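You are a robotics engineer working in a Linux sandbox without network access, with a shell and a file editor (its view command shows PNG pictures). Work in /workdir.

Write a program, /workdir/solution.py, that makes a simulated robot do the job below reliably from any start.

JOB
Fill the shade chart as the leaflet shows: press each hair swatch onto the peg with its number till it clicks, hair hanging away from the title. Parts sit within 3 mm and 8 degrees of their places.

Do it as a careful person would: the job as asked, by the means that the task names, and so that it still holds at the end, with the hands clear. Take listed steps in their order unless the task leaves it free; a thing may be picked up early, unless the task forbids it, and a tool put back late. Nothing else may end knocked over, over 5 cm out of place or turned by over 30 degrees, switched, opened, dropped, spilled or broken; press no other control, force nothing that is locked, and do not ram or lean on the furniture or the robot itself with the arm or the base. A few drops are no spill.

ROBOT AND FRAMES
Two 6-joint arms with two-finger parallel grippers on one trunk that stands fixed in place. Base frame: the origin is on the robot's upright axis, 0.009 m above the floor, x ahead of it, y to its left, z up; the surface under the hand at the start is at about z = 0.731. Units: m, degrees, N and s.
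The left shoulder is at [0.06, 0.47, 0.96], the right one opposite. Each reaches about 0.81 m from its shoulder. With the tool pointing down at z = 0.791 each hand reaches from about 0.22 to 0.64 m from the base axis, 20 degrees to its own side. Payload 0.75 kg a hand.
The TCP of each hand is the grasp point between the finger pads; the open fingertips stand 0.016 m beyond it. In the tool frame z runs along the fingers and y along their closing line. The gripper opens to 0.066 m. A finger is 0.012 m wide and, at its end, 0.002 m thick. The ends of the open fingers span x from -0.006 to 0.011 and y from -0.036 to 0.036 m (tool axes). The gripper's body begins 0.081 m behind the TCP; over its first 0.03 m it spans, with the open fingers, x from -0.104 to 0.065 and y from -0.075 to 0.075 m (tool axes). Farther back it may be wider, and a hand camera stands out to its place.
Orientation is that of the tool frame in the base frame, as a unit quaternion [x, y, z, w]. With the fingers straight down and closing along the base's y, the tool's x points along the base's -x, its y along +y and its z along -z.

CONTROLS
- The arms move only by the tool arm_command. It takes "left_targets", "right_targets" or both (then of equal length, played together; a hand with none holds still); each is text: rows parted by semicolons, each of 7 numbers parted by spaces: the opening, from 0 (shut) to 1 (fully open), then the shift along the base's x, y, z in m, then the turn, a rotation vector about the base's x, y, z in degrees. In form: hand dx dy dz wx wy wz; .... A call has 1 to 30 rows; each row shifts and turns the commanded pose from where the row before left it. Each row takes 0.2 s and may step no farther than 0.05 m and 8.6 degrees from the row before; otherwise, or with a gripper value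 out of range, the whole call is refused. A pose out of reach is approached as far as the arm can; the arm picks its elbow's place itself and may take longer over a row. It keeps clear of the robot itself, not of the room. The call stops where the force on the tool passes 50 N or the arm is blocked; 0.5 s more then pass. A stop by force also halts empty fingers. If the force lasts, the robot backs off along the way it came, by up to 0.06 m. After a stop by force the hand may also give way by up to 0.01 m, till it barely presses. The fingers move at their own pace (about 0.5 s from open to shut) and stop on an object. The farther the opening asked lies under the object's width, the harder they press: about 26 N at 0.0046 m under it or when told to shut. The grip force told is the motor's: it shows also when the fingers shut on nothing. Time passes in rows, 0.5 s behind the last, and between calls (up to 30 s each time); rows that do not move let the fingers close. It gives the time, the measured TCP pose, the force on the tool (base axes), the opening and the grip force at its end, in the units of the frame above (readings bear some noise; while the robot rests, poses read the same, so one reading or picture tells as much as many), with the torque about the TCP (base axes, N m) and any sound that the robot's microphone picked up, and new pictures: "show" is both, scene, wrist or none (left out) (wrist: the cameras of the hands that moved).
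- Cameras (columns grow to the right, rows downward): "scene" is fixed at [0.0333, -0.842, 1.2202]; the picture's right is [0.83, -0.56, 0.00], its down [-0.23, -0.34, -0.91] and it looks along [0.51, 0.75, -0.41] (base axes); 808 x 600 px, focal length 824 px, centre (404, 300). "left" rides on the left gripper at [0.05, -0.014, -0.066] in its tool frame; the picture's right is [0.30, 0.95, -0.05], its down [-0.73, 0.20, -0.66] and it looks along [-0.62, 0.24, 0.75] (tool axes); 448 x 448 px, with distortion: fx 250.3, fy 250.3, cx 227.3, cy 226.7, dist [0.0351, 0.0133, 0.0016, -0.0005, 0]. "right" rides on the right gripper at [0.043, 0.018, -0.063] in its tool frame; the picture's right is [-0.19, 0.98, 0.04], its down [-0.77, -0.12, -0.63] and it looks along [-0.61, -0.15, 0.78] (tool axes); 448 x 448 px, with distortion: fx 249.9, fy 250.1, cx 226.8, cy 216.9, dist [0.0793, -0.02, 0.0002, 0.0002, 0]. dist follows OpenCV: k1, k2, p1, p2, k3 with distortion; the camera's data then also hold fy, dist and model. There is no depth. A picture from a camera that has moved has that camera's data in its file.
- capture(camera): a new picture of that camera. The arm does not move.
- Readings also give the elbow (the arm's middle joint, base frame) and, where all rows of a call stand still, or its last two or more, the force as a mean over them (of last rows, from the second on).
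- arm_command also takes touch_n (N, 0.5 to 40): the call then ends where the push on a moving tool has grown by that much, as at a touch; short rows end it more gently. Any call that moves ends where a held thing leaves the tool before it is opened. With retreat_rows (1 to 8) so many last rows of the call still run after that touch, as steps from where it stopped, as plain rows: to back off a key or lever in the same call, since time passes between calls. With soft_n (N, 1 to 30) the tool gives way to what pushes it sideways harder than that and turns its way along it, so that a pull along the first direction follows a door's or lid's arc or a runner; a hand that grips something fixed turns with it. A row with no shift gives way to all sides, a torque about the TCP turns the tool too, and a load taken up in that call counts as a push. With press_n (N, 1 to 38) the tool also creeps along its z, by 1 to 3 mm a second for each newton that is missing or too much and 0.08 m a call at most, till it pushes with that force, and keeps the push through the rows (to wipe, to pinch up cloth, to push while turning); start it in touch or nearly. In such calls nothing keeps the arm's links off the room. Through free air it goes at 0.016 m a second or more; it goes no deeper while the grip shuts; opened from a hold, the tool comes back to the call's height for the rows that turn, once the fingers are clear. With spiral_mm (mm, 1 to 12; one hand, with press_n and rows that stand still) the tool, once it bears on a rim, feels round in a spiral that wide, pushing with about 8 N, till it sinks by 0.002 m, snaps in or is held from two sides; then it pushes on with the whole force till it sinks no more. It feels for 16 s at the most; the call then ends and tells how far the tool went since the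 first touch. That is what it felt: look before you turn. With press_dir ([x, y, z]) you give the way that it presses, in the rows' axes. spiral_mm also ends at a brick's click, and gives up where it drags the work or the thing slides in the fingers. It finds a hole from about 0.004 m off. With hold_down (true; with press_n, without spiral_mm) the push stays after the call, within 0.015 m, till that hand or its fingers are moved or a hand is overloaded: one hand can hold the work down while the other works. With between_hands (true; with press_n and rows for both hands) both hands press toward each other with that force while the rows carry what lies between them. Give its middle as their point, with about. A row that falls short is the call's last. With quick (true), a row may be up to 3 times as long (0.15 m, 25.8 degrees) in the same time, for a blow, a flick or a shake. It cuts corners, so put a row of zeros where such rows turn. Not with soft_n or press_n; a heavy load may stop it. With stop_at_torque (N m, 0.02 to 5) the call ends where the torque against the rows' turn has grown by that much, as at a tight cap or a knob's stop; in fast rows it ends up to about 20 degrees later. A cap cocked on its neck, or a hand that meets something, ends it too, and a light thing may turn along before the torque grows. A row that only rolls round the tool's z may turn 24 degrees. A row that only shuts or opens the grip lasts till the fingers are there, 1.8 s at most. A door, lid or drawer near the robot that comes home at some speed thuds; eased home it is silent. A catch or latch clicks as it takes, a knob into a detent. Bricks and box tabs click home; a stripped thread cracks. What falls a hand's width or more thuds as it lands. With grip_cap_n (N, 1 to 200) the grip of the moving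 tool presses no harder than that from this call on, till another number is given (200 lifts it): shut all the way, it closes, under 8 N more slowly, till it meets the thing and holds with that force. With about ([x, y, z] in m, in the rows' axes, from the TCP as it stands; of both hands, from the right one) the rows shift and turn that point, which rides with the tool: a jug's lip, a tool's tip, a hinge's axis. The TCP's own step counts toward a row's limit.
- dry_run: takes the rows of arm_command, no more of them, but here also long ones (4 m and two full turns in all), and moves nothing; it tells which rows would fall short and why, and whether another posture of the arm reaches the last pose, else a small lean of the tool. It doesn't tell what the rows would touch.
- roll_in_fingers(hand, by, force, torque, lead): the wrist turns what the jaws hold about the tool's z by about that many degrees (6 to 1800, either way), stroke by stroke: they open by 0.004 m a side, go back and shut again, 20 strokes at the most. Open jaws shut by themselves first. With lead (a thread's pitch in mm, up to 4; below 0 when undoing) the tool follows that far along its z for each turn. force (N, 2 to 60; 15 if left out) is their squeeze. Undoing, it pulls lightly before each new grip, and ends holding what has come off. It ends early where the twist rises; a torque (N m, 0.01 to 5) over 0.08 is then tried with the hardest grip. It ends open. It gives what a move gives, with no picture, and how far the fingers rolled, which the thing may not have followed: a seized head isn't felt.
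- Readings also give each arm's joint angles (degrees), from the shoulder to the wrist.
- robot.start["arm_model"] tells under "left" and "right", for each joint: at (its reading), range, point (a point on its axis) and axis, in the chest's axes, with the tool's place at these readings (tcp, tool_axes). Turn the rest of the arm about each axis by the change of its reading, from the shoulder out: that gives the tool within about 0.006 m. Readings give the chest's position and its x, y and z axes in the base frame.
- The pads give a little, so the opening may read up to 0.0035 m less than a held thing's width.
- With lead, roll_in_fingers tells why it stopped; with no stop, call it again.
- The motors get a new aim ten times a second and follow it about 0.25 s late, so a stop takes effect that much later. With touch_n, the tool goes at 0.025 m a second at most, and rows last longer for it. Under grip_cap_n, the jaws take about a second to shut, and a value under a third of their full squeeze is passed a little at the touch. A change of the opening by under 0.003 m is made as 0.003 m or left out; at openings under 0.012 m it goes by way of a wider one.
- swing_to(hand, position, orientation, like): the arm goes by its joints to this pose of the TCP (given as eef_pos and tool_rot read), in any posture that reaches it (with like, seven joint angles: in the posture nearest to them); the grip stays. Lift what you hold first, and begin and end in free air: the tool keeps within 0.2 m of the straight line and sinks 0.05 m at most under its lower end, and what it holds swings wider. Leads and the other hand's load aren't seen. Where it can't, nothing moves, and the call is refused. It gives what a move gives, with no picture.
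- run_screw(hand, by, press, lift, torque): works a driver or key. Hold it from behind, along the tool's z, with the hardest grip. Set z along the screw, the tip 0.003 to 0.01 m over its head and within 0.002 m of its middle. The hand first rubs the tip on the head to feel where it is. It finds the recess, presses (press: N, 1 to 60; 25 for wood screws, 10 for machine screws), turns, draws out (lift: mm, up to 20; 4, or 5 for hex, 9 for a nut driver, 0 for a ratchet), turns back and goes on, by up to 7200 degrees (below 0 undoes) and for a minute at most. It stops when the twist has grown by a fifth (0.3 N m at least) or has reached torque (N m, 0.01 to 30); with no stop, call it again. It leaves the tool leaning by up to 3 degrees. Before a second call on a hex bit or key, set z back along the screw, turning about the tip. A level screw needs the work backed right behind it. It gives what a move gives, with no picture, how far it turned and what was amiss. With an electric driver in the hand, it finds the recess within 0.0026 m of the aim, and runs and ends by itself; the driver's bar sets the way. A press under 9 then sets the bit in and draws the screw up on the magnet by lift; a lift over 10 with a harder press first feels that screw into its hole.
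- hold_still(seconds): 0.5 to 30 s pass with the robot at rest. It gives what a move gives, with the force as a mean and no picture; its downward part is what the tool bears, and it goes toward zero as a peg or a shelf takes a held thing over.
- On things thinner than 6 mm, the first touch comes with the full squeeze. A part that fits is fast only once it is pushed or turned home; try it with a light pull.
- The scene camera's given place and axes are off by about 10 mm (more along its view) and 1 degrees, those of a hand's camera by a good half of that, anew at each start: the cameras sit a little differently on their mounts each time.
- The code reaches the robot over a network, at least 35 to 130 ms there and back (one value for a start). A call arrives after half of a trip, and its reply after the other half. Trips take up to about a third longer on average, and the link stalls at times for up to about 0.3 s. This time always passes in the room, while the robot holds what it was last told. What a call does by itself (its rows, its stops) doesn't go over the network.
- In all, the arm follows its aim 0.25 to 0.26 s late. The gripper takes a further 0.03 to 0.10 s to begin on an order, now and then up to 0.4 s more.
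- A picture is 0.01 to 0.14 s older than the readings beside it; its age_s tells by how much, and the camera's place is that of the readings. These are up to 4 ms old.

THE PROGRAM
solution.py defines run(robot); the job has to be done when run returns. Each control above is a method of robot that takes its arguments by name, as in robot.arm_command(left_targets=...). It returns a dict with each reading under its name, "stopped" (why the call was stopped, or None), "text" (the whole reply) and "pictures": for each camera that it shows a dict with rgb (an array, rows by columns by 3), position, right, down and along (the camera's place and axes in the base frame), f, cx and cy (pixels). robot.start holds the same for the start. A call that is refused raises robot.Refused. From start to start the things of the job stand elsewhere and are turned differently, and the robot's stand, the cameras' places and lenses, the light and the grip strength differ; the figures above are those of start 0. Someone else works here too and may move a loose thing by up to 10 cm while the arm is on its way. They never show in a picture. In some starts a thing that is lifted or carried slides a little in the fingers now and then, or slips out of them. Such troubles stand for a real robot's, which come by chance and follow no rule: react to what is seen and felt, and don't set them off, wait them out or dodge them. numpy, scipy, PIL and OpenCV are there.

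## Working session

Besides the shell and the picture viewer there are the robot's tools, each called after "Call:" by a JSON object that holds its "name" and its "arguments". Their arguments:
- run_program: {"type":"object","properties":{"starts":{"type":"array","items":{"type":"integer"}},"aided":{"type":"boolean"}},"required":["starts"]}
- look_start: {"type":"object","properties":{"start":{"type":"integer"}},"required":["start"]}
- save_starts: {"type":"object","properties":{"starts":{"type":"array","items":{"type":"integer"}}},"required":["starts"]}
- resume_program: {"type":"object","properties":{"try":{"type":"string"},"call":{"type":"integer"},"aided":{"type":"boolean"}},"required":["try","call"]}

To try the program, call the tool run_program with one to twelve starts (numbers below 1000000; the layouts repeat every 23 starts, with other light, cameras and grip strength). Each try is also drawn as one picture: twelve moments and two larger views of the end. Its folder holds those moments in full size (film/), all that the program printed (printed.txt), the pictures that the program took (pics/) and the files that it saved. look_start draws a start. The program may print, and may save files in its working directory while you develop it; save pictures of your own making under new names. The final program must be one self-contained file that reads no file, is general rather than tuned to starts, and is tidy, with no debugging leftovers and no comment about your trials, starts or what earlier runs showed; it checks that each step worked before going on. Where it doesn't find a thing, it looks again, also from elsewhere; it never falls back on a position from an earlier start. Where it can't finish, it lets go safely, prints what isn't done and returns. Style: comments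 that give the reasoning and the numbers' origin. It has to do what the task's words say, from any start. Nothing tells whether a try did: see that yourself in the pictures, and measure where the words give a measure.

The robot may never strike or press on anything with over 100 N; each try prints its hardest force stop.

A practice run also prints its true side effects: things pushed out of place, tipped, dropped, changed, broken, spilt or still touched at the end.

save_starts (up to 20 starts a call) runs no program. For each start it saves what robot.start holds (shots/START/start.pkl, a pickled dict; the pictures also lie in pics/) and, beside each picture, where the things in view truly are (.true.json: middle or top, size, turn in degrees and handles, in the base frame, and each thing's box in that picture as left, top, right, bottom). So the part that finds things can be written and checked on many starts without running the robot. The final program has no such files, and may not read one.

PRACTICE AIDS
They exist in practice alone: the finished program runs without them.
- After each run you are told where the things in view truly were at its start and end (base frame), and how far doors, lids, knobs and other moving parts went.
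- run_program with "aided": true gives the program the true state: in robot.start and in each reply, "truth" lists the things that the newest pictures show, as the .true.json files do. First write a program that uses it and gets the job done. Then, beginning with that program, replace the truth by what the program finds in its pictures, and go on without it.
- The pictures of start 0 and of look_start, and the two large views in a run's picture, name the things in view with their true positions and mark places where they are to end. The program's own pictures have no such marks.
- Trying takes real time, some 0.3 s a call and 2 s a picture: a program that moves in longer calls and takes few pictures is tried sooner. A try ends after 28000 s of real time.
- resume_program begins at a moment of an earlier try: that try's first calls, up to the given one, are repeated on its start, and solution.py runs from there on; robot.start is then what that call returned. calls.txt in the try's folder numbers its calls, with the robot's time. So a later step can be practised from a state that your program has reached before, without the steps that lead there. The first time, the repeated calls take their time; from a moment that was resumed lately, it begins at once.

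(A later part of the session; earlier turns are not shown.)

```bash
cd /workdir && wc -l src/*.py && cat src/p0_head.py src/p1_arm.py
```

```text
  103 src/p0_head.py
  246 src/p1_arm.py
  233 src/p2_see.py
  113 src/p3_things.py
  141 src/p4_chart.py
  172 src/p5_swatch.py
  229 src/p6_scene.py
  138 src/p7_plan.py
  334 src/p8_job.py
 1709 total
"""Fill the shade chart: press the twelve hair swatches onto their numbered pegs."""

import itertools
import re
from collections import namedtuple
from contextlib import suppress

import cv2
import numpy as np
from scipy.optimize import least_squares, linear_sum_assignment
from scipy.spatial.transform import Rotation

DEG = np.pi / 180
X, Y, Z = np.eye(3)


class Setback(Exception):
    """A step did not work out; the caller looks again and tries anew."""


class DeadEnd(Setback):
    """A setback that trying again at once would not mend."""


# ---------------------------------------------------------------------------
# Geometry. Poses are 4 x 4 matrices; most helpers also take stacks of them.
# ---------------------------------------------------------------------------

def shift(x=0.0, y=0.0, z=0.0):
    offset = np.stack(np.broadcast_arrays(x, y, z), -1)
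    pose = np.tile(np.eye(4), offset.shape[:-1] + (1, 1))
    pose[..., :3, 3] = offset
    return pose


def turn(axis, angle):
    i, j = {"x": (1, 2), "y": (2, 0), "z": (0, 1)}[axis]
    pose = np.tile(np.eye(4), np.shape(angle) + (1, 1))
    pose[..., i, i] = pose[..., j, j] = np.cos(angle)
    pose[..., j, i] = np.sin(angle)
    pose[..., i, j] = -np.sin(angle)
    return pose


def level(x, y, z, yaw):
    """The pose of a thing that lies flat."""
    return shift(x, y, z) @ turn("z", yaw)


def inverse(pose):
    return np.linalg.inv(pose)


def place_of(pose):
    return pose[..., :3, 3]


def yaw_of(pose):
    return np.arctan2(pose[..., 1, 0], pose[..., 0, 0])


def tilt_of(pose):
    return np.arccos(np.clip(pose[..., 2, 2], -1, 1))


def carry(pose, points):
    """Points (n x 3) given in the pose's frame, in the frame that the pose is given in."""
    return points @ np.swapaxes(pose[..., :3, :3], -1, -2) + pose[..., None, :3, 3]


def pose_from(vector):
    """A pose from a shift and a rotation vector; vector_from undoes it."""
    pose = shift(*vector.T[:3])
    pose[..., :3, :3] = Rotation.from_rotvec(vector[..., 3:]).as_matrix()
    return pose


def vector_from(pose):
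    return np.r_[pose[:3, 3], Rotation.from_matrix(pose[:3, :3]).as_rotvec()]


def length(vectors):
    return np.linalg.norm(vectors, axis=-1)


def unit(vectors):
    return vectors / (length(vectors)[..., None] + 1e-12)


def wrap(angle):
    return (angle + np.pi) % (2 * np.pi) - np.pi


def apart(pose, other):
    """Distance of two poses as seen from above."""
    return length(pose[..., :2, 3] - other[..., :2, 3])


def grid(*axes):
    """All combinations of the axes' values, one to a row."""
    return np.stack(np.meshgrid(*axes, indexing="ij"), -1).reshape(-1, len(axes)).astype(float)


# ---------------------------------------------------------------------------
# The arms
# ---------------------------------------------------------------------------

FULL_OPENING = 0.066
# Hand poses are those of the "tip", the middle between the fingers' ends. The robot's data put
# it 0.016 beyond the TCP, and the ends' span (x from -0.006 to 0.011) is off centre.
TIP = shift(0.004, 0, 0.016)
POINTING_DOWN = turn("y", np.pi)
# Joint ranges of arm_model in the angles of Arm.chain, less 2 to 5 degrees. Elbow and wrist
# also stay bent by some degrees, since they lose a direction of motion when straight.
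JOINT_MIN = np.array([-120, -125, 14, -110, 18, -171]) * DEG
JOINT_MAX = np.array([120, -11, 150, 110, 118, 171]) * DEG
# Found by comparing read with commanded poses: friction leaves each joint this far behind its
# aim, and the arm's weight draws it this far beyond (for each unit of its lever).
DEAD_BAND = np.array([0.10, 0.85, 0.45, 0.13, 0.19, 0.15]) * DEG
DROOP = np.array([0, 0.58, 0.43, 0.5, 0.3, 0]) * DEG
# N m for each radian that a joint lags its aim, from the force read while pressing on the table.
STIFFNESS = np.array([200, 265, 300, 60, 150, 60])


def stance(yaw=0.0, pitch=0.0, roll=0.0):
    """Fingers down and closing along y; pitch points them ahead, roll to the left."""
    return turn("z", yaw) @ turn("y", -np.asarray(pitch)) @ turn("x", roll) @ POINTING_DOWN


def levers(joints):
    """The lever of the arm's weight about each joint, in forearm lengths or hand lengths."""
    q = np.moveaxis(joints, -1, 0)
    fore = q[1] + q[2]
    hand = np.cos(fore) * np.cos(q[4]) - np.sin(fore) * np.cos(q[3]) * np.sin(q[4])
    elbow = np.cos(fore) + 0.25 * hand
    roll = np.cos(fore) * np.sin(q[3]) * np.sin(q[4])
    wrist = np.cos(fore) * np.cos(q[3]) * np.cos(q[4]) - np.sin(fore) * np.sin(q[4])
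    return np.stack([0 * fore, 1.6 * np.cos(q[1]) + elbow, elbow, -roll, wrist, 0 * fore], -1)


class Arm:
    """One arm: its kinematics, the errors of its readings, and its moves."""

    def __init__(self, robot, side):
        self.robot, self.side = robot, side
        self.sign = 1 if side == "left" else -1
        model = robot.start["arm_model"][side]
        shoulder, elbow, wrist = np.array(model["point"])[[1, 3, 5]]
        self.shoulder = shoulder + robot.start["chest position"]
        self.links = length(np.diff([shoulder, elbow, wrist, model["tcp"]], axis=0))
        self.hand_length = self.links[2] + TIP[2, 3]
        self.base_error = np.eye(4)
        self.joint_error = np.zeros(6)
        self.sag = np.zeros(3)
        self.tip_in_tool = TIP
        self.lead = np.zeros(6)     # how far each joint's aim is ahead of the joint
        self.opening = FULL_OPENING
        self.clicked = False        # a snap was heard since this was last cleared
        self.read(robot.start)
        self.wanted = self.joints
        self.camera = inverse(self.tcp @ TIP) @ told_pose(robot.start["pictures"][side])

    def read(self, reply):
        self.tcp = shift(*reply[self.side + "_eef_pos"])
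        self.tcp[:3, :3] = Rotation.from_quat(reply[self.side + "_tool_rot"]).as_matrix()
        self.joints = self.solve(self.tcp)
        self.width = reply[self.side + "_grip_width"]
        self.clicked |= bool(re.search("heard:.*(snap|click)", reply["text"]))
        if reply["stopped"]:        # a stop sets the aim to where the arm is
            self.lead = np.clip(DROOP * levers(self.joints), -DEAD_BAND, DEAD_BAND)

    def chain(self, joints):
        """The TCP of an ideal arm. At zero it points straight ahead."""
        q = np.moveaxis(joints, -1, 0)
        upper, fore, hand = self.links
        return (shift(*self.shoulder) @ turn("z", q[0]) @ turn("y", q[1]) @ shift(upper)
                @ turn("y", q[2]) @ shift(fore) @ turn("x", q[3]) @ turn("y", q[4])
                @ turn("x", q[5]) @ shift(hand) @ turn("y", np.pi / 2))

    def solve(self, tcp):
        """Undoes chain, elbow up. Out of reach the elbow comes out straight."""
        upper, fore, hand = self.links
        wrist = place_of(tcp) - hand * tcp[..., :3, 2] - self.shoulder
        reach = length(wrist)
        waist = np.arctan2(wrist[..., 1], wrist[..., 0])
        dip = -np.arcsin(wrist[..., 2] / reach)
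        up = np.arccos(np.clip((upper**2 + reach**2 - fore**2) / (2 * upper * reach), -1, 1))
        down = np.arccos(np.clip((fore**2 + reach**2 - upper**2) / (2 * fore * reach), -1, 1))
        rest = turn("y", -dip - down) @ turn("z", -waist) @ tcp @ turn("y", -np.pi / 2)
        return np.stack([waist, dip - up, up + down,
                         np.arctan2(rest[..., 1, 0], -rest[..., 2, 0]),
                         np.arccos(np.clip(rest[..., 0, 0], -1, 1)),
                         np.arctan2(rest[..., 0, 1], rest[..., 0, 2])], -1)

    def misreading(self, joints):
        """True less read joint angles: a fixed error, and bending by the weight's lever."""
        return self.joint_error + self.sag[[0, 0, 1, 2, 2, 2]] * levers(joints)

    def tip_at(self, joints):
        return self.base_error @ self.chain(joints + self.misreading(joints)) @ self.tip_in_tool

    def joints_for(self, tip):
        true = self.solve(inverse(self.base_error) @ tip @ inverse(self.tip_in_tool))
        return true - self.misreading(true - self.misreading(true))

    @property
    def tip(self):
        return self.tip_at(self.joints)

    def slack(self, tip):
        """The least angle that any joint has left at this pose; below zero out of reach."""
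        joints = self.joints_for(tip)
        return np.minimum(joints - JOINT_MIN, JOINT_MAX - joints).min(-1)

    def path(self, start, goal, stride=0.035):
        """Tip poses from start to goal, one for each row.

        Seen from above the wrist goes straight, so it stays in reach. Height, pitch and roll
        change evenly, so a held swatch stays level; the yaw goes the way round that the last
        joint allows.
        """
        ends = []
        for tip in (start, goal):
            yaw, nose, roll = Rotation.from_matrix((tip @ POINTING_DOWN)[:3, :3]).as_euler("ZYX")
            joints = self.joints_for(tip)
            wound = joints[0] - joints[5]
            wrist = place_of(tip @ shift(z=-self.hand_length))
            ends.append([*wrist[:2], tip[2, 3], wound + wrap(yaw - wound), -nose, roll])
        change = np.diff(ends, axis=0)[0]
        travel = max(length(change[:3]), length(place_of(goal) - place_of(start)))
        rows = int(max(travel / stride, length(change[3:]) / (7 * DEG))) + 1
        steps = np.linspace(*ends, rows + 1)[1:].T
        tips = shift(*steps[:2]) @ stance(*steps[3:]) @ shift(z=self.hand_length)
        tips[:, 2, 3] = steps[2]
        return tips

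    def aim_for(self, joints, push=0.0):
        """The pose to command for the arm to stand at these angles, pushing straight down.

        The joints are unequally soft: an aim that was merely lower would push outward as hard as
        down, and drag the chart along. So each joint gets the lead for its share of the push.
        """
        rise = (self.tip_at(joints + 1e-6 * np.eye(6)) - self.tip_at(joints))[:, 2, 3] / 1e-6
        return self.chain(joints + self.lead - DROOP * levers(joints) - push * rise / STIFFNESS)

    def rows_along(self, tips, pushes=()):
        """Command rows that go along tip poses, and then push with one force after the other.

        Each joint is led by its dead band, once it has gone 0.15 degrees one way.
        """
        self.wanted, aim, rows = self.joints, self.aim_for(self.joints), []
        way = self.joints_for(tips)
        for joints, push in [(one, 0) for one in way] + [(way[-1], one) for one in pushes]:
            swing = 2 * DEAD_BAND * (joints - self.wanted) / (0.15 * DEG)
            self.lead = np.clip(self.lead + swing, -DEAD_BAND, DEAD_BAND)
            self.wanted, last, aim = joints, aim, self.aim_for(joints, push)
            step = np.r_[place_of(aim) - place_of(last), vector_from(aim @ inverse(last))[3:] / DEG]
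            parts = int(max(length(step[:3]) / 0.049, length(step[3:]) / 8.5)) + 1
            rows += [[self.opening / FULL_OPENING, *step / parts]] * parts
        return rows

    def rest(self, rows):
        return [[self.opening / FULL_OPENING] + [0] * 6] * rows

    def move(self, goal, stride=0.035):
        drive({self: self.path(self.tip, goal, stride)})

    def off(self, goal):
        return length(place_of(self.tip) - place_of(goal))

    def settle(self, goal, within=0.0015):
        """Comes slowly to a goal. The wrist, which sticks least, makes up what is left sideways.

        Each approach has the same short run-up, in which both shoulder and elbow turn. Their
        friction is then the same each time, and a second approach takes out the first one's error.
        """
        inward = unit((self.shoulder - place_of(goal)) * [1, 1, 0])
        run_up = shift(*0.003 * inward + 0.010 * Z) @ goal
        for _ in range(3):
            drive({self: np.vstack([self.path(self.tip, run_up, 0.008),
                                    self.path(run_up, goal, 0.006)])})
            DBG('     approach', (place_of(self.tip) - place_of(goal)) * 1000)
            if self.off(goal) < 0.004 and abs(self.tip[2, 3] - goal[2, 3]) < 0.002:
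                break
        for _ in range(3):
            if not within < apart(self.tip, goal) < 0.005:
                break
            miss, axis = (place_of(goal) - place_of(self.tip)) * [1, 1, 0], self.tip[:3, 2]
            miss -= Z * (miss @ axis) / axis[2]
            swing = np.cross(Z, miss @ self.tip[:3, :3]) / self.hand_length
            tip = self.tip @ pose_from(np.r_[-self.hand_length * Z, swing])
            drive({self: (tip @ shift(z=self.hand_length))[None]})

    def bear_down(self, goal, force):
        """Sinks slowly to a goal, builds up a push by 4 N a row, holds it, and eases off."""
        pushes = np.r_[np.arange(4, force, 4), [force] * 3, np.linspace(force, 0, 4)]
        drive({self: self.path(self.tip, goal, 0.003)}, pushes, loaded=True)

    def stay(self, rows, **options):
        return command({self: self.rest(rows)}, **options)

    def grip(self, opening):
        self.opening = opening
        self.stay(3)

    def look(self):
        picture = self.robot.capture(camera=self.side)["pictures"][self.side]
        return View(picture, self)


def told_pose(picture):
    pose = shift(*picture["position"])
    axes = np.stack([picture["right"], picture["down"], picture["along"]], 1)
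    pose[:3, :3] = Rotation.from_matrix(axes).as_matrix()
    return pose


def command(rows, **options):
    """Plays rows for one or both arms. Gives the reason why they were stopped, or None."""
    robot = next(iter(rows)).robot
    for arm, own in rows.items():
        options[arm.side + "_targets"] = "; ".join(" ".join(f"{value:.5f}" for value in row)
                                                   for row in own)
    try:
        reply = robot.arm_command(**options)
    except robot.Refused as refusal:
        raise Setback(f"a move was refused: {refusal}") from refusal
    for arm in rows:
        arm.read(reply)
    return reply["stopped"]


def drive(paths, pushes=(), loaded=False):
    """Runs one or both arms along their tip poses; a row at rest lets them catch up.

    Under load, what an arm then lacks is counted as lead, so that the next move takes it back.
    """
    rows = {arm: arm.rows_along(tips, pushes) for arm, tips in paths.items()}
    count = max(map(len, rows.values())) + 1
    rows = {arm: own + arm.rest(count - len(own)) for arm, own in rows.items()}
    for at in range(0, count, 30):
        stopped = command({arm: own[at:at + 30] for arm, own in rows.items()})
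        if stopped:
            raise Setback(stopped)
    if loaded:
        for arm in rows:
            arm.lead = arm.lead + arm.wanted - arm.joints
```

```bash
cd /workdir && cat src/p7_plan.py
```

```text
# ---------------------------------------------------------------------------
# Planning. Each arm reaches only its own half of the chart, and far places only with the hand
# leaning out. So a swatch often has to be set down and taken anew, or by the other hand.
# ---------------------------------------------------------------------------

# The tip's pose on the swatch, the width between the pads, and how unwelcome the grasp is (one
# more move of the swatch costs 1). A firm grasp will do for pressing; the others only fetch.
Grasp = namedtuple("Grasp", "arm tip width cost firm")
PLAY = 0.013    # the fingers open this much wider than what they take


def all_grasps(arms, scale):
    grasps = []
    # Beyond these pitches the hand's body or camera would come down to the table.
    for arm, yaw, pitch in itertools.product(arms, (0, 180), range(-30, 46, 5)):
        def add(x, z, turned, roll, width, cost):
            tip = (shift(x * scale, 0, z) @ stance((yaw + turned) * DEG, pitch * DEG, roll * DEG)
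                   @ shift(z=0.005))
            grasps.append(Grasp(arm, tip, width * scale,
                                cost + 0.5 * (pitch / 40) ** 2 + 2 * (pitch > 40),
                                cost == 0 and abs(pitch) <= 25))
        # The clip by its sides, with the tips 5 mm over its underside.
        for roll in (0, 7, -7, 14, -14) if pitch <= 40 else [0]:
            add(0, 0.0105, 0, roll, 2 * CLIP[1], abs(roll) / 14)
        # The clip by its ends, one finger above the root of the hair.
        add(0, 0.006 + 0.010 * scale, 90, 0, 2 * CLIP[0], 1.2)
        # The hair, with the tips down on the table; at arm's length also aslant.
        add(-0.030, 0.0065, 0, 0, 0.025, 1.5)
        for turned in (0, 15, -15, 30, -30) if abs(pitch) >= 30 else [0]:
            add(-0.046, 0.0065, turned, 0, 0.030 / np.cos(turned * DEG), 1.7 + abs(turned) / 40)
    return grasps


def grasped(pose, grasp):
    """A swatch's pose once it is grasped."""
    return upright(pose, place_of(grasp.tip))


def likeness_of(grasp, other):
    """0 for grasps on different parts, else from 1 to 2 the more alike the hand stands."""
    angle = length(vector_from(inverse(other.tip) @ grasp.tip)[3:])
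    return (grasp.width == other.width) * (1 + (grasp.arm is other.arm) * np.exp(-angle / 0.3))


def poses_within(start, goal):
    """The chart's poses on its way from one pose to another."""
    step = vector_from(inverse(start) @ goal)
    count = int(length(step[:3]) / 0.003 + length(step[3:]) / DEG) + 1
    return np.array([start @ pose_from(step * (k + 1) / count) for k in range(count)])


class Planner:
    def __init__(self, scene):
        self.scene, self.chart = scene, scene.chart
        self.grasps = all_grasps(scene.arms, self.chart.scale)
        self.firm = [grasp for grasp in self.grasps if grasp.firm]
        self.berths = []    # other poses that the chart is yet to be slid to

    def costs(self, poses, grasps):
        """The cost of each grasp (columns) on a swatch at each pose; infinite if it can't be."""
        costs = np.full((len(poses), len(grasps)), np.inf)
        for column, grasp in enumerate(grasps):
            tips = poses @ grasp.tip
            slack = grasp.arm.slack(tips)
            able = slack > 0
            room = self.scene.room(tips[able])
            twist = grasp.arm.joints_for(tips[able])[:, 5] / np.pi
            costs[able, column] = np.where(room > 0.012, grasp.cost / 2 + 0.15 * twist**2
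                                           + 0.3 * np.exp(-slack[able] / (4 * DEG))
                                           + 0.6 * np.exp(-np.abs(room) / 0.015), np.inf)
        return costs

    def crowding(self, swatch, grasp):
        """A cost for fingers that would come down close to, or on, a neighbour or the board."""
        chart = self.chart
        aside = (grasp.width + PLAY) / 2 + 0.003
        fingers = carry(grasped(swatch.pose, grasp) @ grasp.tip,
                        grid([-0.005, 0.005], [-aside, aside], [-0.004]))
        gaps = [length(fingers[:, None, :2] - spine(other.pose, chart.scale)[:, :2]).min() - 0.016
                for other in self.scene.loose if other is not swatch]
        if swatch.pose[2, 3] < chart.table + 0.005:
            gaps.append(chart.beyond(fingers).min())
        return np.interp(min(gaps, default=1), [-0.01, 0.0, 0.005], [6, 2, 0])

    def leeway(self, poses):
        """How far swatches lie from the chart and its way, less the room to take them."""
        points = spine(poses, self.chart.scale)
        ways = [poses_within(self.chart.pose, berth) for berth in self.berths]
        room = np.array([0.035, 0.025, 0.025, 0.025])
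        return np.min([(self.chart.beyond(points, pose) - room).min(-1)
                       for pose in np.vstack([self.chart.pose[None], *ways])], 0)

    def spots(self, swatch, clearing):
        """Free places to set a swatch down."""
        chart, scene = self.chart, self.scene
        x, y, yaw = grid(np.arange(0.27, 0.56, 0.035), np.arange(-0.48, 0.49, 0.04),
                         np.arange(0, 360, 30) * DEG).T
        spots = level(x, y, chart.table, yaw)
        spots = spots[self.leeway(spots) > 0.015]
        if not clearing and not chart.filled.intersection(LAST_ROW):
            # Drawn in, the chart covers all the table that both hands reach. The lanes between
            # the last row's pegs then serve for handing over.
            lanes = (PEGS[LAST_ROW][1:] + PEGS[LAST_ROW][:-1]) / 2
            lanes = chart.pose @ shift(*lanes.T * chart.scale)
            spots = np.vstack([spots, lanes[lanes[:, 0, 3] < 0.38]])
        for other in scene.loose:
            if other is not swatch:
                spots = spots[spacing(spots, other.pose, chart.scale) > 0.058]
        return spots

    def next_move(self, swatch, seat, failed, clearing):
        """The first move of the cheapest way to a seat: a grasp, and a spot or None for the seat.

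        Grasps like those that have failed are shunned. With clearing, the move ends at a spot.
        """
        spots = self.spots(swatch, clearing)
        at_spots, at_seat = self.costs(spots, self.firm), self.costs(seat[None], self.firm)[0]
        holding = at_seat
        for _ in range(3):
            lying = 1 + (at_spots + holding).min(1)
            holding = np.minimum(at_seat, (at_spots + lying[:, None]).min(0))
        if clearing:
            lying = np.minimum(lying, 3)
        moves = []
        at_start = self.costs(upright(swatch.pose, CLIP * Z)[None], self.grasps)[0]
        for grasp, cost in zip(self.grasps, at_start):
            if np.isfinite(cost):
                cost += self.crowding(swatch, grasp) + sum(likeness_of(grasp, one) for one in failed)
                if grasp.firm and not clearing:
                    moves.append((cost + self.costs(seat[None], [grasp])[0, 0], grasp, None))
                onward = self.costs(spots, [grasp])[:, 0] + lying + apart(spots, swatch.pose) / 2
                moves.append((cost + onward.min(), grasp, spots[onward.argmin()]))
        cost, grasp, spot = min(moves, key=lambda move: move[0], default=(np.inf, None, None))
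        if not np.isfinite(cost):
            raise DeadEnd("no hand can bring its swatch there")
        return grasp, spot
```

```bash
cd /workdir && cat src/p8_job.py
```

```text
# ---------------------------------------------------------------------------
# Handling one swatch
# ---------------------------------------------------------------------------

# How far a swatch may be from where it was last seen. Between the pads it can slide and nod.
IN_HAND = np.array([0.004, 0.001, 0.004, 1.5 * DEG, 10 * DEG, 1.5 * DEG])
ON_PEG = np.array([0.002, 0.002, 0.003, 5 * DEG, 5 * DEG, 5 * DEG])
# Where the clip is aimed at each attempt. The camera judges least well along its own view.
ASIDE = shift(np.array([0, 0, 0.0015, -0.0015]))


def take_hold(grasp, pose, tolerance):
    """Grasps a thing at this pose, and checks by the width that it is between the pads."""
    arm, goal = grasp.arm, pose @ grasp.tip
    arm.opening = grasp.width + PLAY
    arm.settle(goal @ shift(z=-0.02), within=0.003)
    arm.settle(goal)
    if arm.off(goal) > 0.004:
        raise Setback("the fingers do not get down to it")
    arm.grip(0)
    if abs(arm.width - grasp.width) > tolerance:
        raise Setback("the fingers did not close on it")


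def let_go(*arms):
    """Takes back any push, opens just enough to clear the neighbours, and draws away."""
    drive({arm: arm.tip[None] for arm in arms})
    for arm in arms:
        arm.grip(min(max(arm.opening, arm.width + PLAY), FULL_OPENING))
    for arm in arms:
        arm.move(shift(z=0.03) @ arm.tip @ shift(z=-0.025), stride=0.012)


class Errand:
    """One hand's way with one swatch, from taking it up to letting it go."""

    def __init__(self, scene, swatch, grasp, peg):
        self.scene, self.chart, self.scale = scene, scene.chart, scene.chart.scale
        self.swatch, self.grasp, self.arm, self.peg = swatch, grasp, grasp.arm, peg
        self.face = None        # the print on its clip
        self.held = None        # its pose in the tip's frame

    def run(self, spot):
        """Brings the swatch to a spot, or with None onto its peg; failing that, puts it back."""
        self.inspect()
        origin = grasped(self.swatch.pose, self.grasp)
        self.take(origin)
        try:
            if spot is None:
                self.press_home()
            else:
                self.set_down(spot)
        except Setback as setback:
            DBG('   setback', setback)
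            self.give_up(origin)
            raise
        if spot is None:
            self.check_seat()

    def give_up(self, origin):
        """Puts the swatch back. If it has fallen out, it is sought from where the hand is."""
        for _ in range(2):
            with suppress(Setback):
                self.arm.stay(3)
                if self.arm.width < 0.005:
                    break
                self.set_down(origin)
                return
        self.swatch.pose = self.arm.tip @ self.held
        self.scene.loose.remove(self.swatch)
        let_go(self.arm)

    def inspect(self):
        """A close look: is it still there, and does it bear the right number?"""
        scene, swatch = self.scene, self.swatch
        lying = grasped(swatch.pose, self.grasp)
        view = scene.look_from(self.arm, lying @ self.grasp.tip @ shift(z=-0.055))
        on_chart = self.chart.beyond(spine(lying, self.scale))[0] < 0
        ground = flatten(lying, self.chart.pose[2, 3] if on_chart else self.chart.table)
        spotted = spot_swatches(view, ground, 0.018, self.scale, may_lean=True)
        if not spotted:
            scene.loose.remove(swatch)
            scene.take_in(view, may_lean=True)
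            raise Setback("the swatch is not where it was")
        DBG('   inspect', spotted[0][0], vector_from(inverse(swatch.pose) @ spotted[0][1]) * MMD)
        swatch.merit, swatch.pose = spotted[0]
        swatch.readings += read_swatch(view, swatch.pose, self.scale)
        if scene.matches().get(self.peg) is not swatch:
            raise Setback("seen closely, the swatch bears another number")
        self.face = face_reader(view, swatch.pose, self.scale)(swatch.pose)

    def take(self, lying):
        try:
            take_hold(self.grasp, lying, 0.002 if self.grasp.firm else 0.008)
        except Setback:
            let_go(self.arm)
            raise
        # The pads draw the swatch to their middle.
        held = inverse(self.arm.tip) @ lying
        self.held = shift(y=-(held @ self.grasp.tip)[1, 3]) @ held

    def look_in_hand(self):
        view = self.arm.look()
        pose, likeness = track_swatch(view, view.tip @ self.held, IN_HAND, self.scale, self.face)
        DBG('   in_hand', likeness, vector_from(inverse(view.tip @ self.held) @ pose) * MMD)
        if likeness < 0.6 and fit_swatch(view, pose, self.scale, IN_HAND / 4, 0.0005)[1] < 0.65:
            raise Setback("the swatch has shifted in the fingers")
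        self.swatch.pose, self.held = pose, inverse(view.tip) @ pose
        return view

    def tip_for(self, pose, height):
        """Where the tip has to be for the swatch to hang level at this height over a pose."""
        return shift(z=height) @ pose @ inverse(self.held)

    def carry_over(self, pose):
        """Lifts gently clear of the neighbours, then goes to 0.03 m over the pose."""
        if self.arm.tip[2, 3] < self.chart.table + CRUISE - 0.02:
            self.arm.move(shift(z=0.02) @ self.arm.tip @ shift(z=-0.005), stride=0.01)
        self.scene.travel(self.arm, self.tip_for(pose, 0.03))

    def set_down(self, spot):
        self.carry_over(spot)
        self.arm.settle(self.tip_for(spot, 0.0005), within=0.005)
        self.swatch.pose = flatten(self.arm.tip @ self.held, spot[2, 3])
        let_go(self.arm)

    def off_seat(self):
        """The swatch's shift and turn from its seat."""
        return vector_from(inverse(self.chart.seat(self.peg)) @ self.swatch.pose)

    def line_up(self, aside):
        """Brings the clip to 3 mm over its peg. Each look shows swatch and chart together, so
        the arm's errors drop out."""
        chart, arm = self.chart, self.arm
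        self.carry_over(chart.seat(self.peg))
        for clearance in (0.009, 0.003):
            self.scene.see_chart(self.look_in_hand())
            goal = self.tip_for(chart.seat(self.peg) @ aside, 2 * PEG[2] * self.scale + clearance)
            tip_on_clip = place_of(inverse(self.held))
            if abs(tip_on_clip[0]) > 0.008 or not 0.001 < tip_on_clip[2] < 0.011:
                raise Setback("the fingers hold the clip too near its edge to press it")
            if arm.slack(goal) < -2 * DEG or apart(goal, arm.tip) > 0.02:
                raise Setback("the peg is out of reach with the swatch held this way")
            arm.settle(goal, within=clearance / 3)

    def press_home(self):
        """Presses harder and harder till the clip clicks; push fits take up to 32 N.

        A clip that has missed stays on top of its 7 mm peg, and is lined up anew. It is never
        let go without the click, since it then tips off the peg.
        """
        arm, chart = self.arm, self.chart
        arm.clicked = False
        for aside in ASIDE:
            self.line_up(aside)
            goal = self.tip_for(chart.seat(self.peg) @ aside, 0.002)
            for force in (8, 18, 28, 36):
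                arm.bear_down(goal, force)
                goal, self.swatch.pose = arm.tip, arm.tip @ self.held
                DBG('   pressed', force, self.off_seat() * MMD)
                if arm.clicked:
                    return
                if self.off_seat()[2] > 0.005 or arm.width < 0.005:
                    break
        raise Setback("the swatch does not click onto its peg")

    def check_seat(self):
        let_go(self.arm)
        self.arm.grip(FULL_OPENING)
        view = self.arm.look()
        with suppress(Setback):
            self.scene.see_chart(view)
        self.swatch.pose, likeness = track_swatch(view, self.chart.seat(self.peg), ON_PEG,
                                                  self.scale, self.face)
        off = self.off_seat()
        DBG('   seated', likeness, off * MMD)
        if (length(off[:3]) > 0.003 or length(off[3:]) > 8 * DEG
                or (likeness < 0.6 and fit_swatch(view, self.swatch.pose, self.scale)[1] < 0.7)):
            raise Setback("the swatch does not sit on its peg")
        self.scene.loose.remove(self.swatch)
        self.chart.filled.add(self.peg)


# ---------------------------------------------------------------------------
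# The job as a whole
# ---------------------------------------------------------------------------

DRAWN_IN = 0.375    # the chart's x at which a hand reaches every peg with a pitch of 20 degrees
SHORT_OF_HOME = 0.012   # the leaflet may stand only 0.02 m behind the chart, and isn't to be hit
NEAR_ENOUGH = 0.024     # with the above still well within the 0.05 m that a thing may end off
WAY_LOOKS = [(0.25, 0.10, -25, -5), (0.48, 0.16, -25, 5)]   # at the near and far end of its way


class Job:
    """Where it lies, the chart's far pegs are beyond both arms. So it is drawn in for the first
    two rows, by the outer pegs of the third, and slid back before that one is filled."""

    def __init__(self, scene):
        self.scene, self.chart, self.planner = scene, scene.chart, Planner(scene)
        self.near = shift(DRAWN_IN - self.chart.pose[0, 3]) @ self.chart.pose
        self.home = shift(-SHORT_OF_HOME) @ self.chart.pose
        self.last_seen = scene.matches()
        self.troubles = {}      # the last setback at each peg
        self.failed = [[] for _ in PEGS]    # grasps that failed since its swatch was last moved

    def do(self):
        """Row by row as in the leaflet; a second round takes up whatever is still open."""
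        for row in ROWS * 2:
            self.fill(row)
        self.move_chart(self.home)

    def berth(self, peg):
        return self.home if peg in LAST_ROW else self.near

    def fill(self, row):
        """A swatch needs three moves at most. One that resists gets a second turn after the rest."""
        for _ in range(2):
            if self.chart.filled.issuperset(row):
                return
            for peg in row:
                for _ in range(6):
                    if peg in self.chart.filled:
                        break
                    self.move_chart(self.berth(peg))
                    if not self.advance(peg):
                        break
            self.scene.review()

    def advance(self, peg, clearing=False):
        """Moves a peg's swatch one step on its way. Gives whether it is worth going on."""
        scene = self.scene
        try:
            swatch = scene.swatch_for(peg, self.last_seen.get(peg, self.chart).pose)
            self.last_seen[peg] = swatch
            if self.failed[peg]:
                scene.find_chart()
            seat = self.chart.seat(peg, self.berth(peg) if clearing else None)
            grasp, spot = self.planner.next_move(swatch, seat, self.failed[peg], clearing)
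            DBG('PLAN', peg, grasp, swatch.pose, spot)
            self.failed[peg].append(grasp)
            Errand(scene, swatch, grasp, peg).run(spot)
            self.failed[peg].clear()
        except Setback as setback:
            DBG('SETBACK', peg, setback)
            self.troubles[peg] = setback
            return not isinstance(setback, DeadEnd)
        return True

    def move_chart(self, goal):
        """Slides the chart to a goal, unless it lies about there."""
        if apart(self.chart.pose, goal) > NEAR_ENOUGH:
            self.clear_way(goal)
            for _ in range(5):
                try:
                    self.slide_chart(goal)
                except Setback as setback:
                    DBG('SETBACK slide', setback)
                let_go(*self.scene.arms)
                self.scene.find_chart()
                if apart(self.chart.pose, goal) < NEAR_ENOUGH / 2:
                    break
        if apart(self.chart.pose, goal) > NEAR_ENOUGH:
            raise Setback("the chart does not slide")
        self.planner.berths = [self.home]

    def clear_way(self, goal):
        """Looks at the chart's way to a goal, and takes the swatches out of it."""
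        scene, planner = self.scene, self.planner
        planner.berths = [goal]
        for arm, where in itertools.product(scene.arms[::-1], WAY_LOOKS):
            scene.take_in(scene.look_from(arm, outlook(arm, *where)), may_lean=True)
        for peg in sorted(set(range(len(PEGS))) - self.chart.filled):
            for _ in range(5):
                swatch = scene.matches().get(peg)
                if (swatch and planner.leeway(swatch.pose) > 0) or not self.advance(peg, True):
                    break

    def hold_for(self, arm, peg, goal):
        """The grasp on a peg, or on the clip that sits on it, that suits both ends of a slide."""
        chart = self.chart
        part, height = (CLIP, 0.009) if peg in chart.filled else (PEG, 0.0052)
        holds = [Grasp(arm, chart.seat(peg, shift(z=height)) @ stance(0, pitch * DEG)
                       @ shift(z=0.003), 2 * part[1] * chart.scale, abs(pitch - 10) / 50, False)
                 for pitch in range(-10, 31, 5)]
        at_start, at_goal = self.planner.costs(np.array([chart.pose, goal]), holds)
        return holds[np.argmin(np.minimum(at_start, 9) + np.minimum(at_goal, 3)
                               + [hold.cost for hold in holds])]

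    def slide_chart(self, goal):
        scene, chart = self.scene, self.chart
        holds = {arm: self.hold_for(arm, peg, goal)
                 for arm, peg in zip(scene.arms, (LAST_ROW[0], LAST_ROW[-1]))}
        DBG('SLIDE', *holds.values())
        scene.park(scene.arms[1])
        for arm, hold in holds.items():
            arm.opening = FULL_OPENING
            scene.glide(arm, chart.pose @ hold.tip @ shift(z=-0.05))
            scene.see_chart(arm.look())
            take_hold(hold, chart.pose, 0.003)
        way = poses_within(chart.pose, goal)
        for leg in np.array_split(way, len(way) // 15 + 1):
            drive({arm: leg @ hold.tip for arm, hold in holds.items()}, loaded=True)
            chart.pose = leg[-1]
            if any(abs(arm.width - hold.width) > 0.003 for arm, hold in holds.items()):
                raise Setback("the chart has slipped from the fingers")
            for arm, hold in holds.items():
                DBG('   slid', vector_from(inverse(leg[-1] @ hold.tip) @ arm.tip) * MMD, arm.width, _LOG.log[-1][2][arm.side + '_wrist_force'])


def survey(scene):
    for aside in (shift(), shift(-0.015, 0, 0.015)):
        with suppress(Setback):
            return scene.get_bearings(aside)
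    return scene.get_bearings(shift(0.01, 0, 0.03))


def run(robot):
    scene, troubles = Scene(robot), {}
    try:
        survey(scene)
        job = Job(scene)
        troubles = job.troubles
        job.do()
    except Setback as setback:
        print(f"Stopped: {setback}.")
    for arm in scene.arms:
        with suppress(Setback):
            if arm.opening == 0:
                let_go(arm)
            scene.park(arm)
    for peg in sorted(set(range(len(PEGS))) - scene.chart.filled):
        print(f"Not done: row {peg // 4 + 1}, peg {peg % 4 + 1} from the left:",
              troubles.get(peg, "not reached"))
    print(f"{len(scene.chart.filled)} of {len(PEGS)} swatches have clicked onto their pegs.")
```

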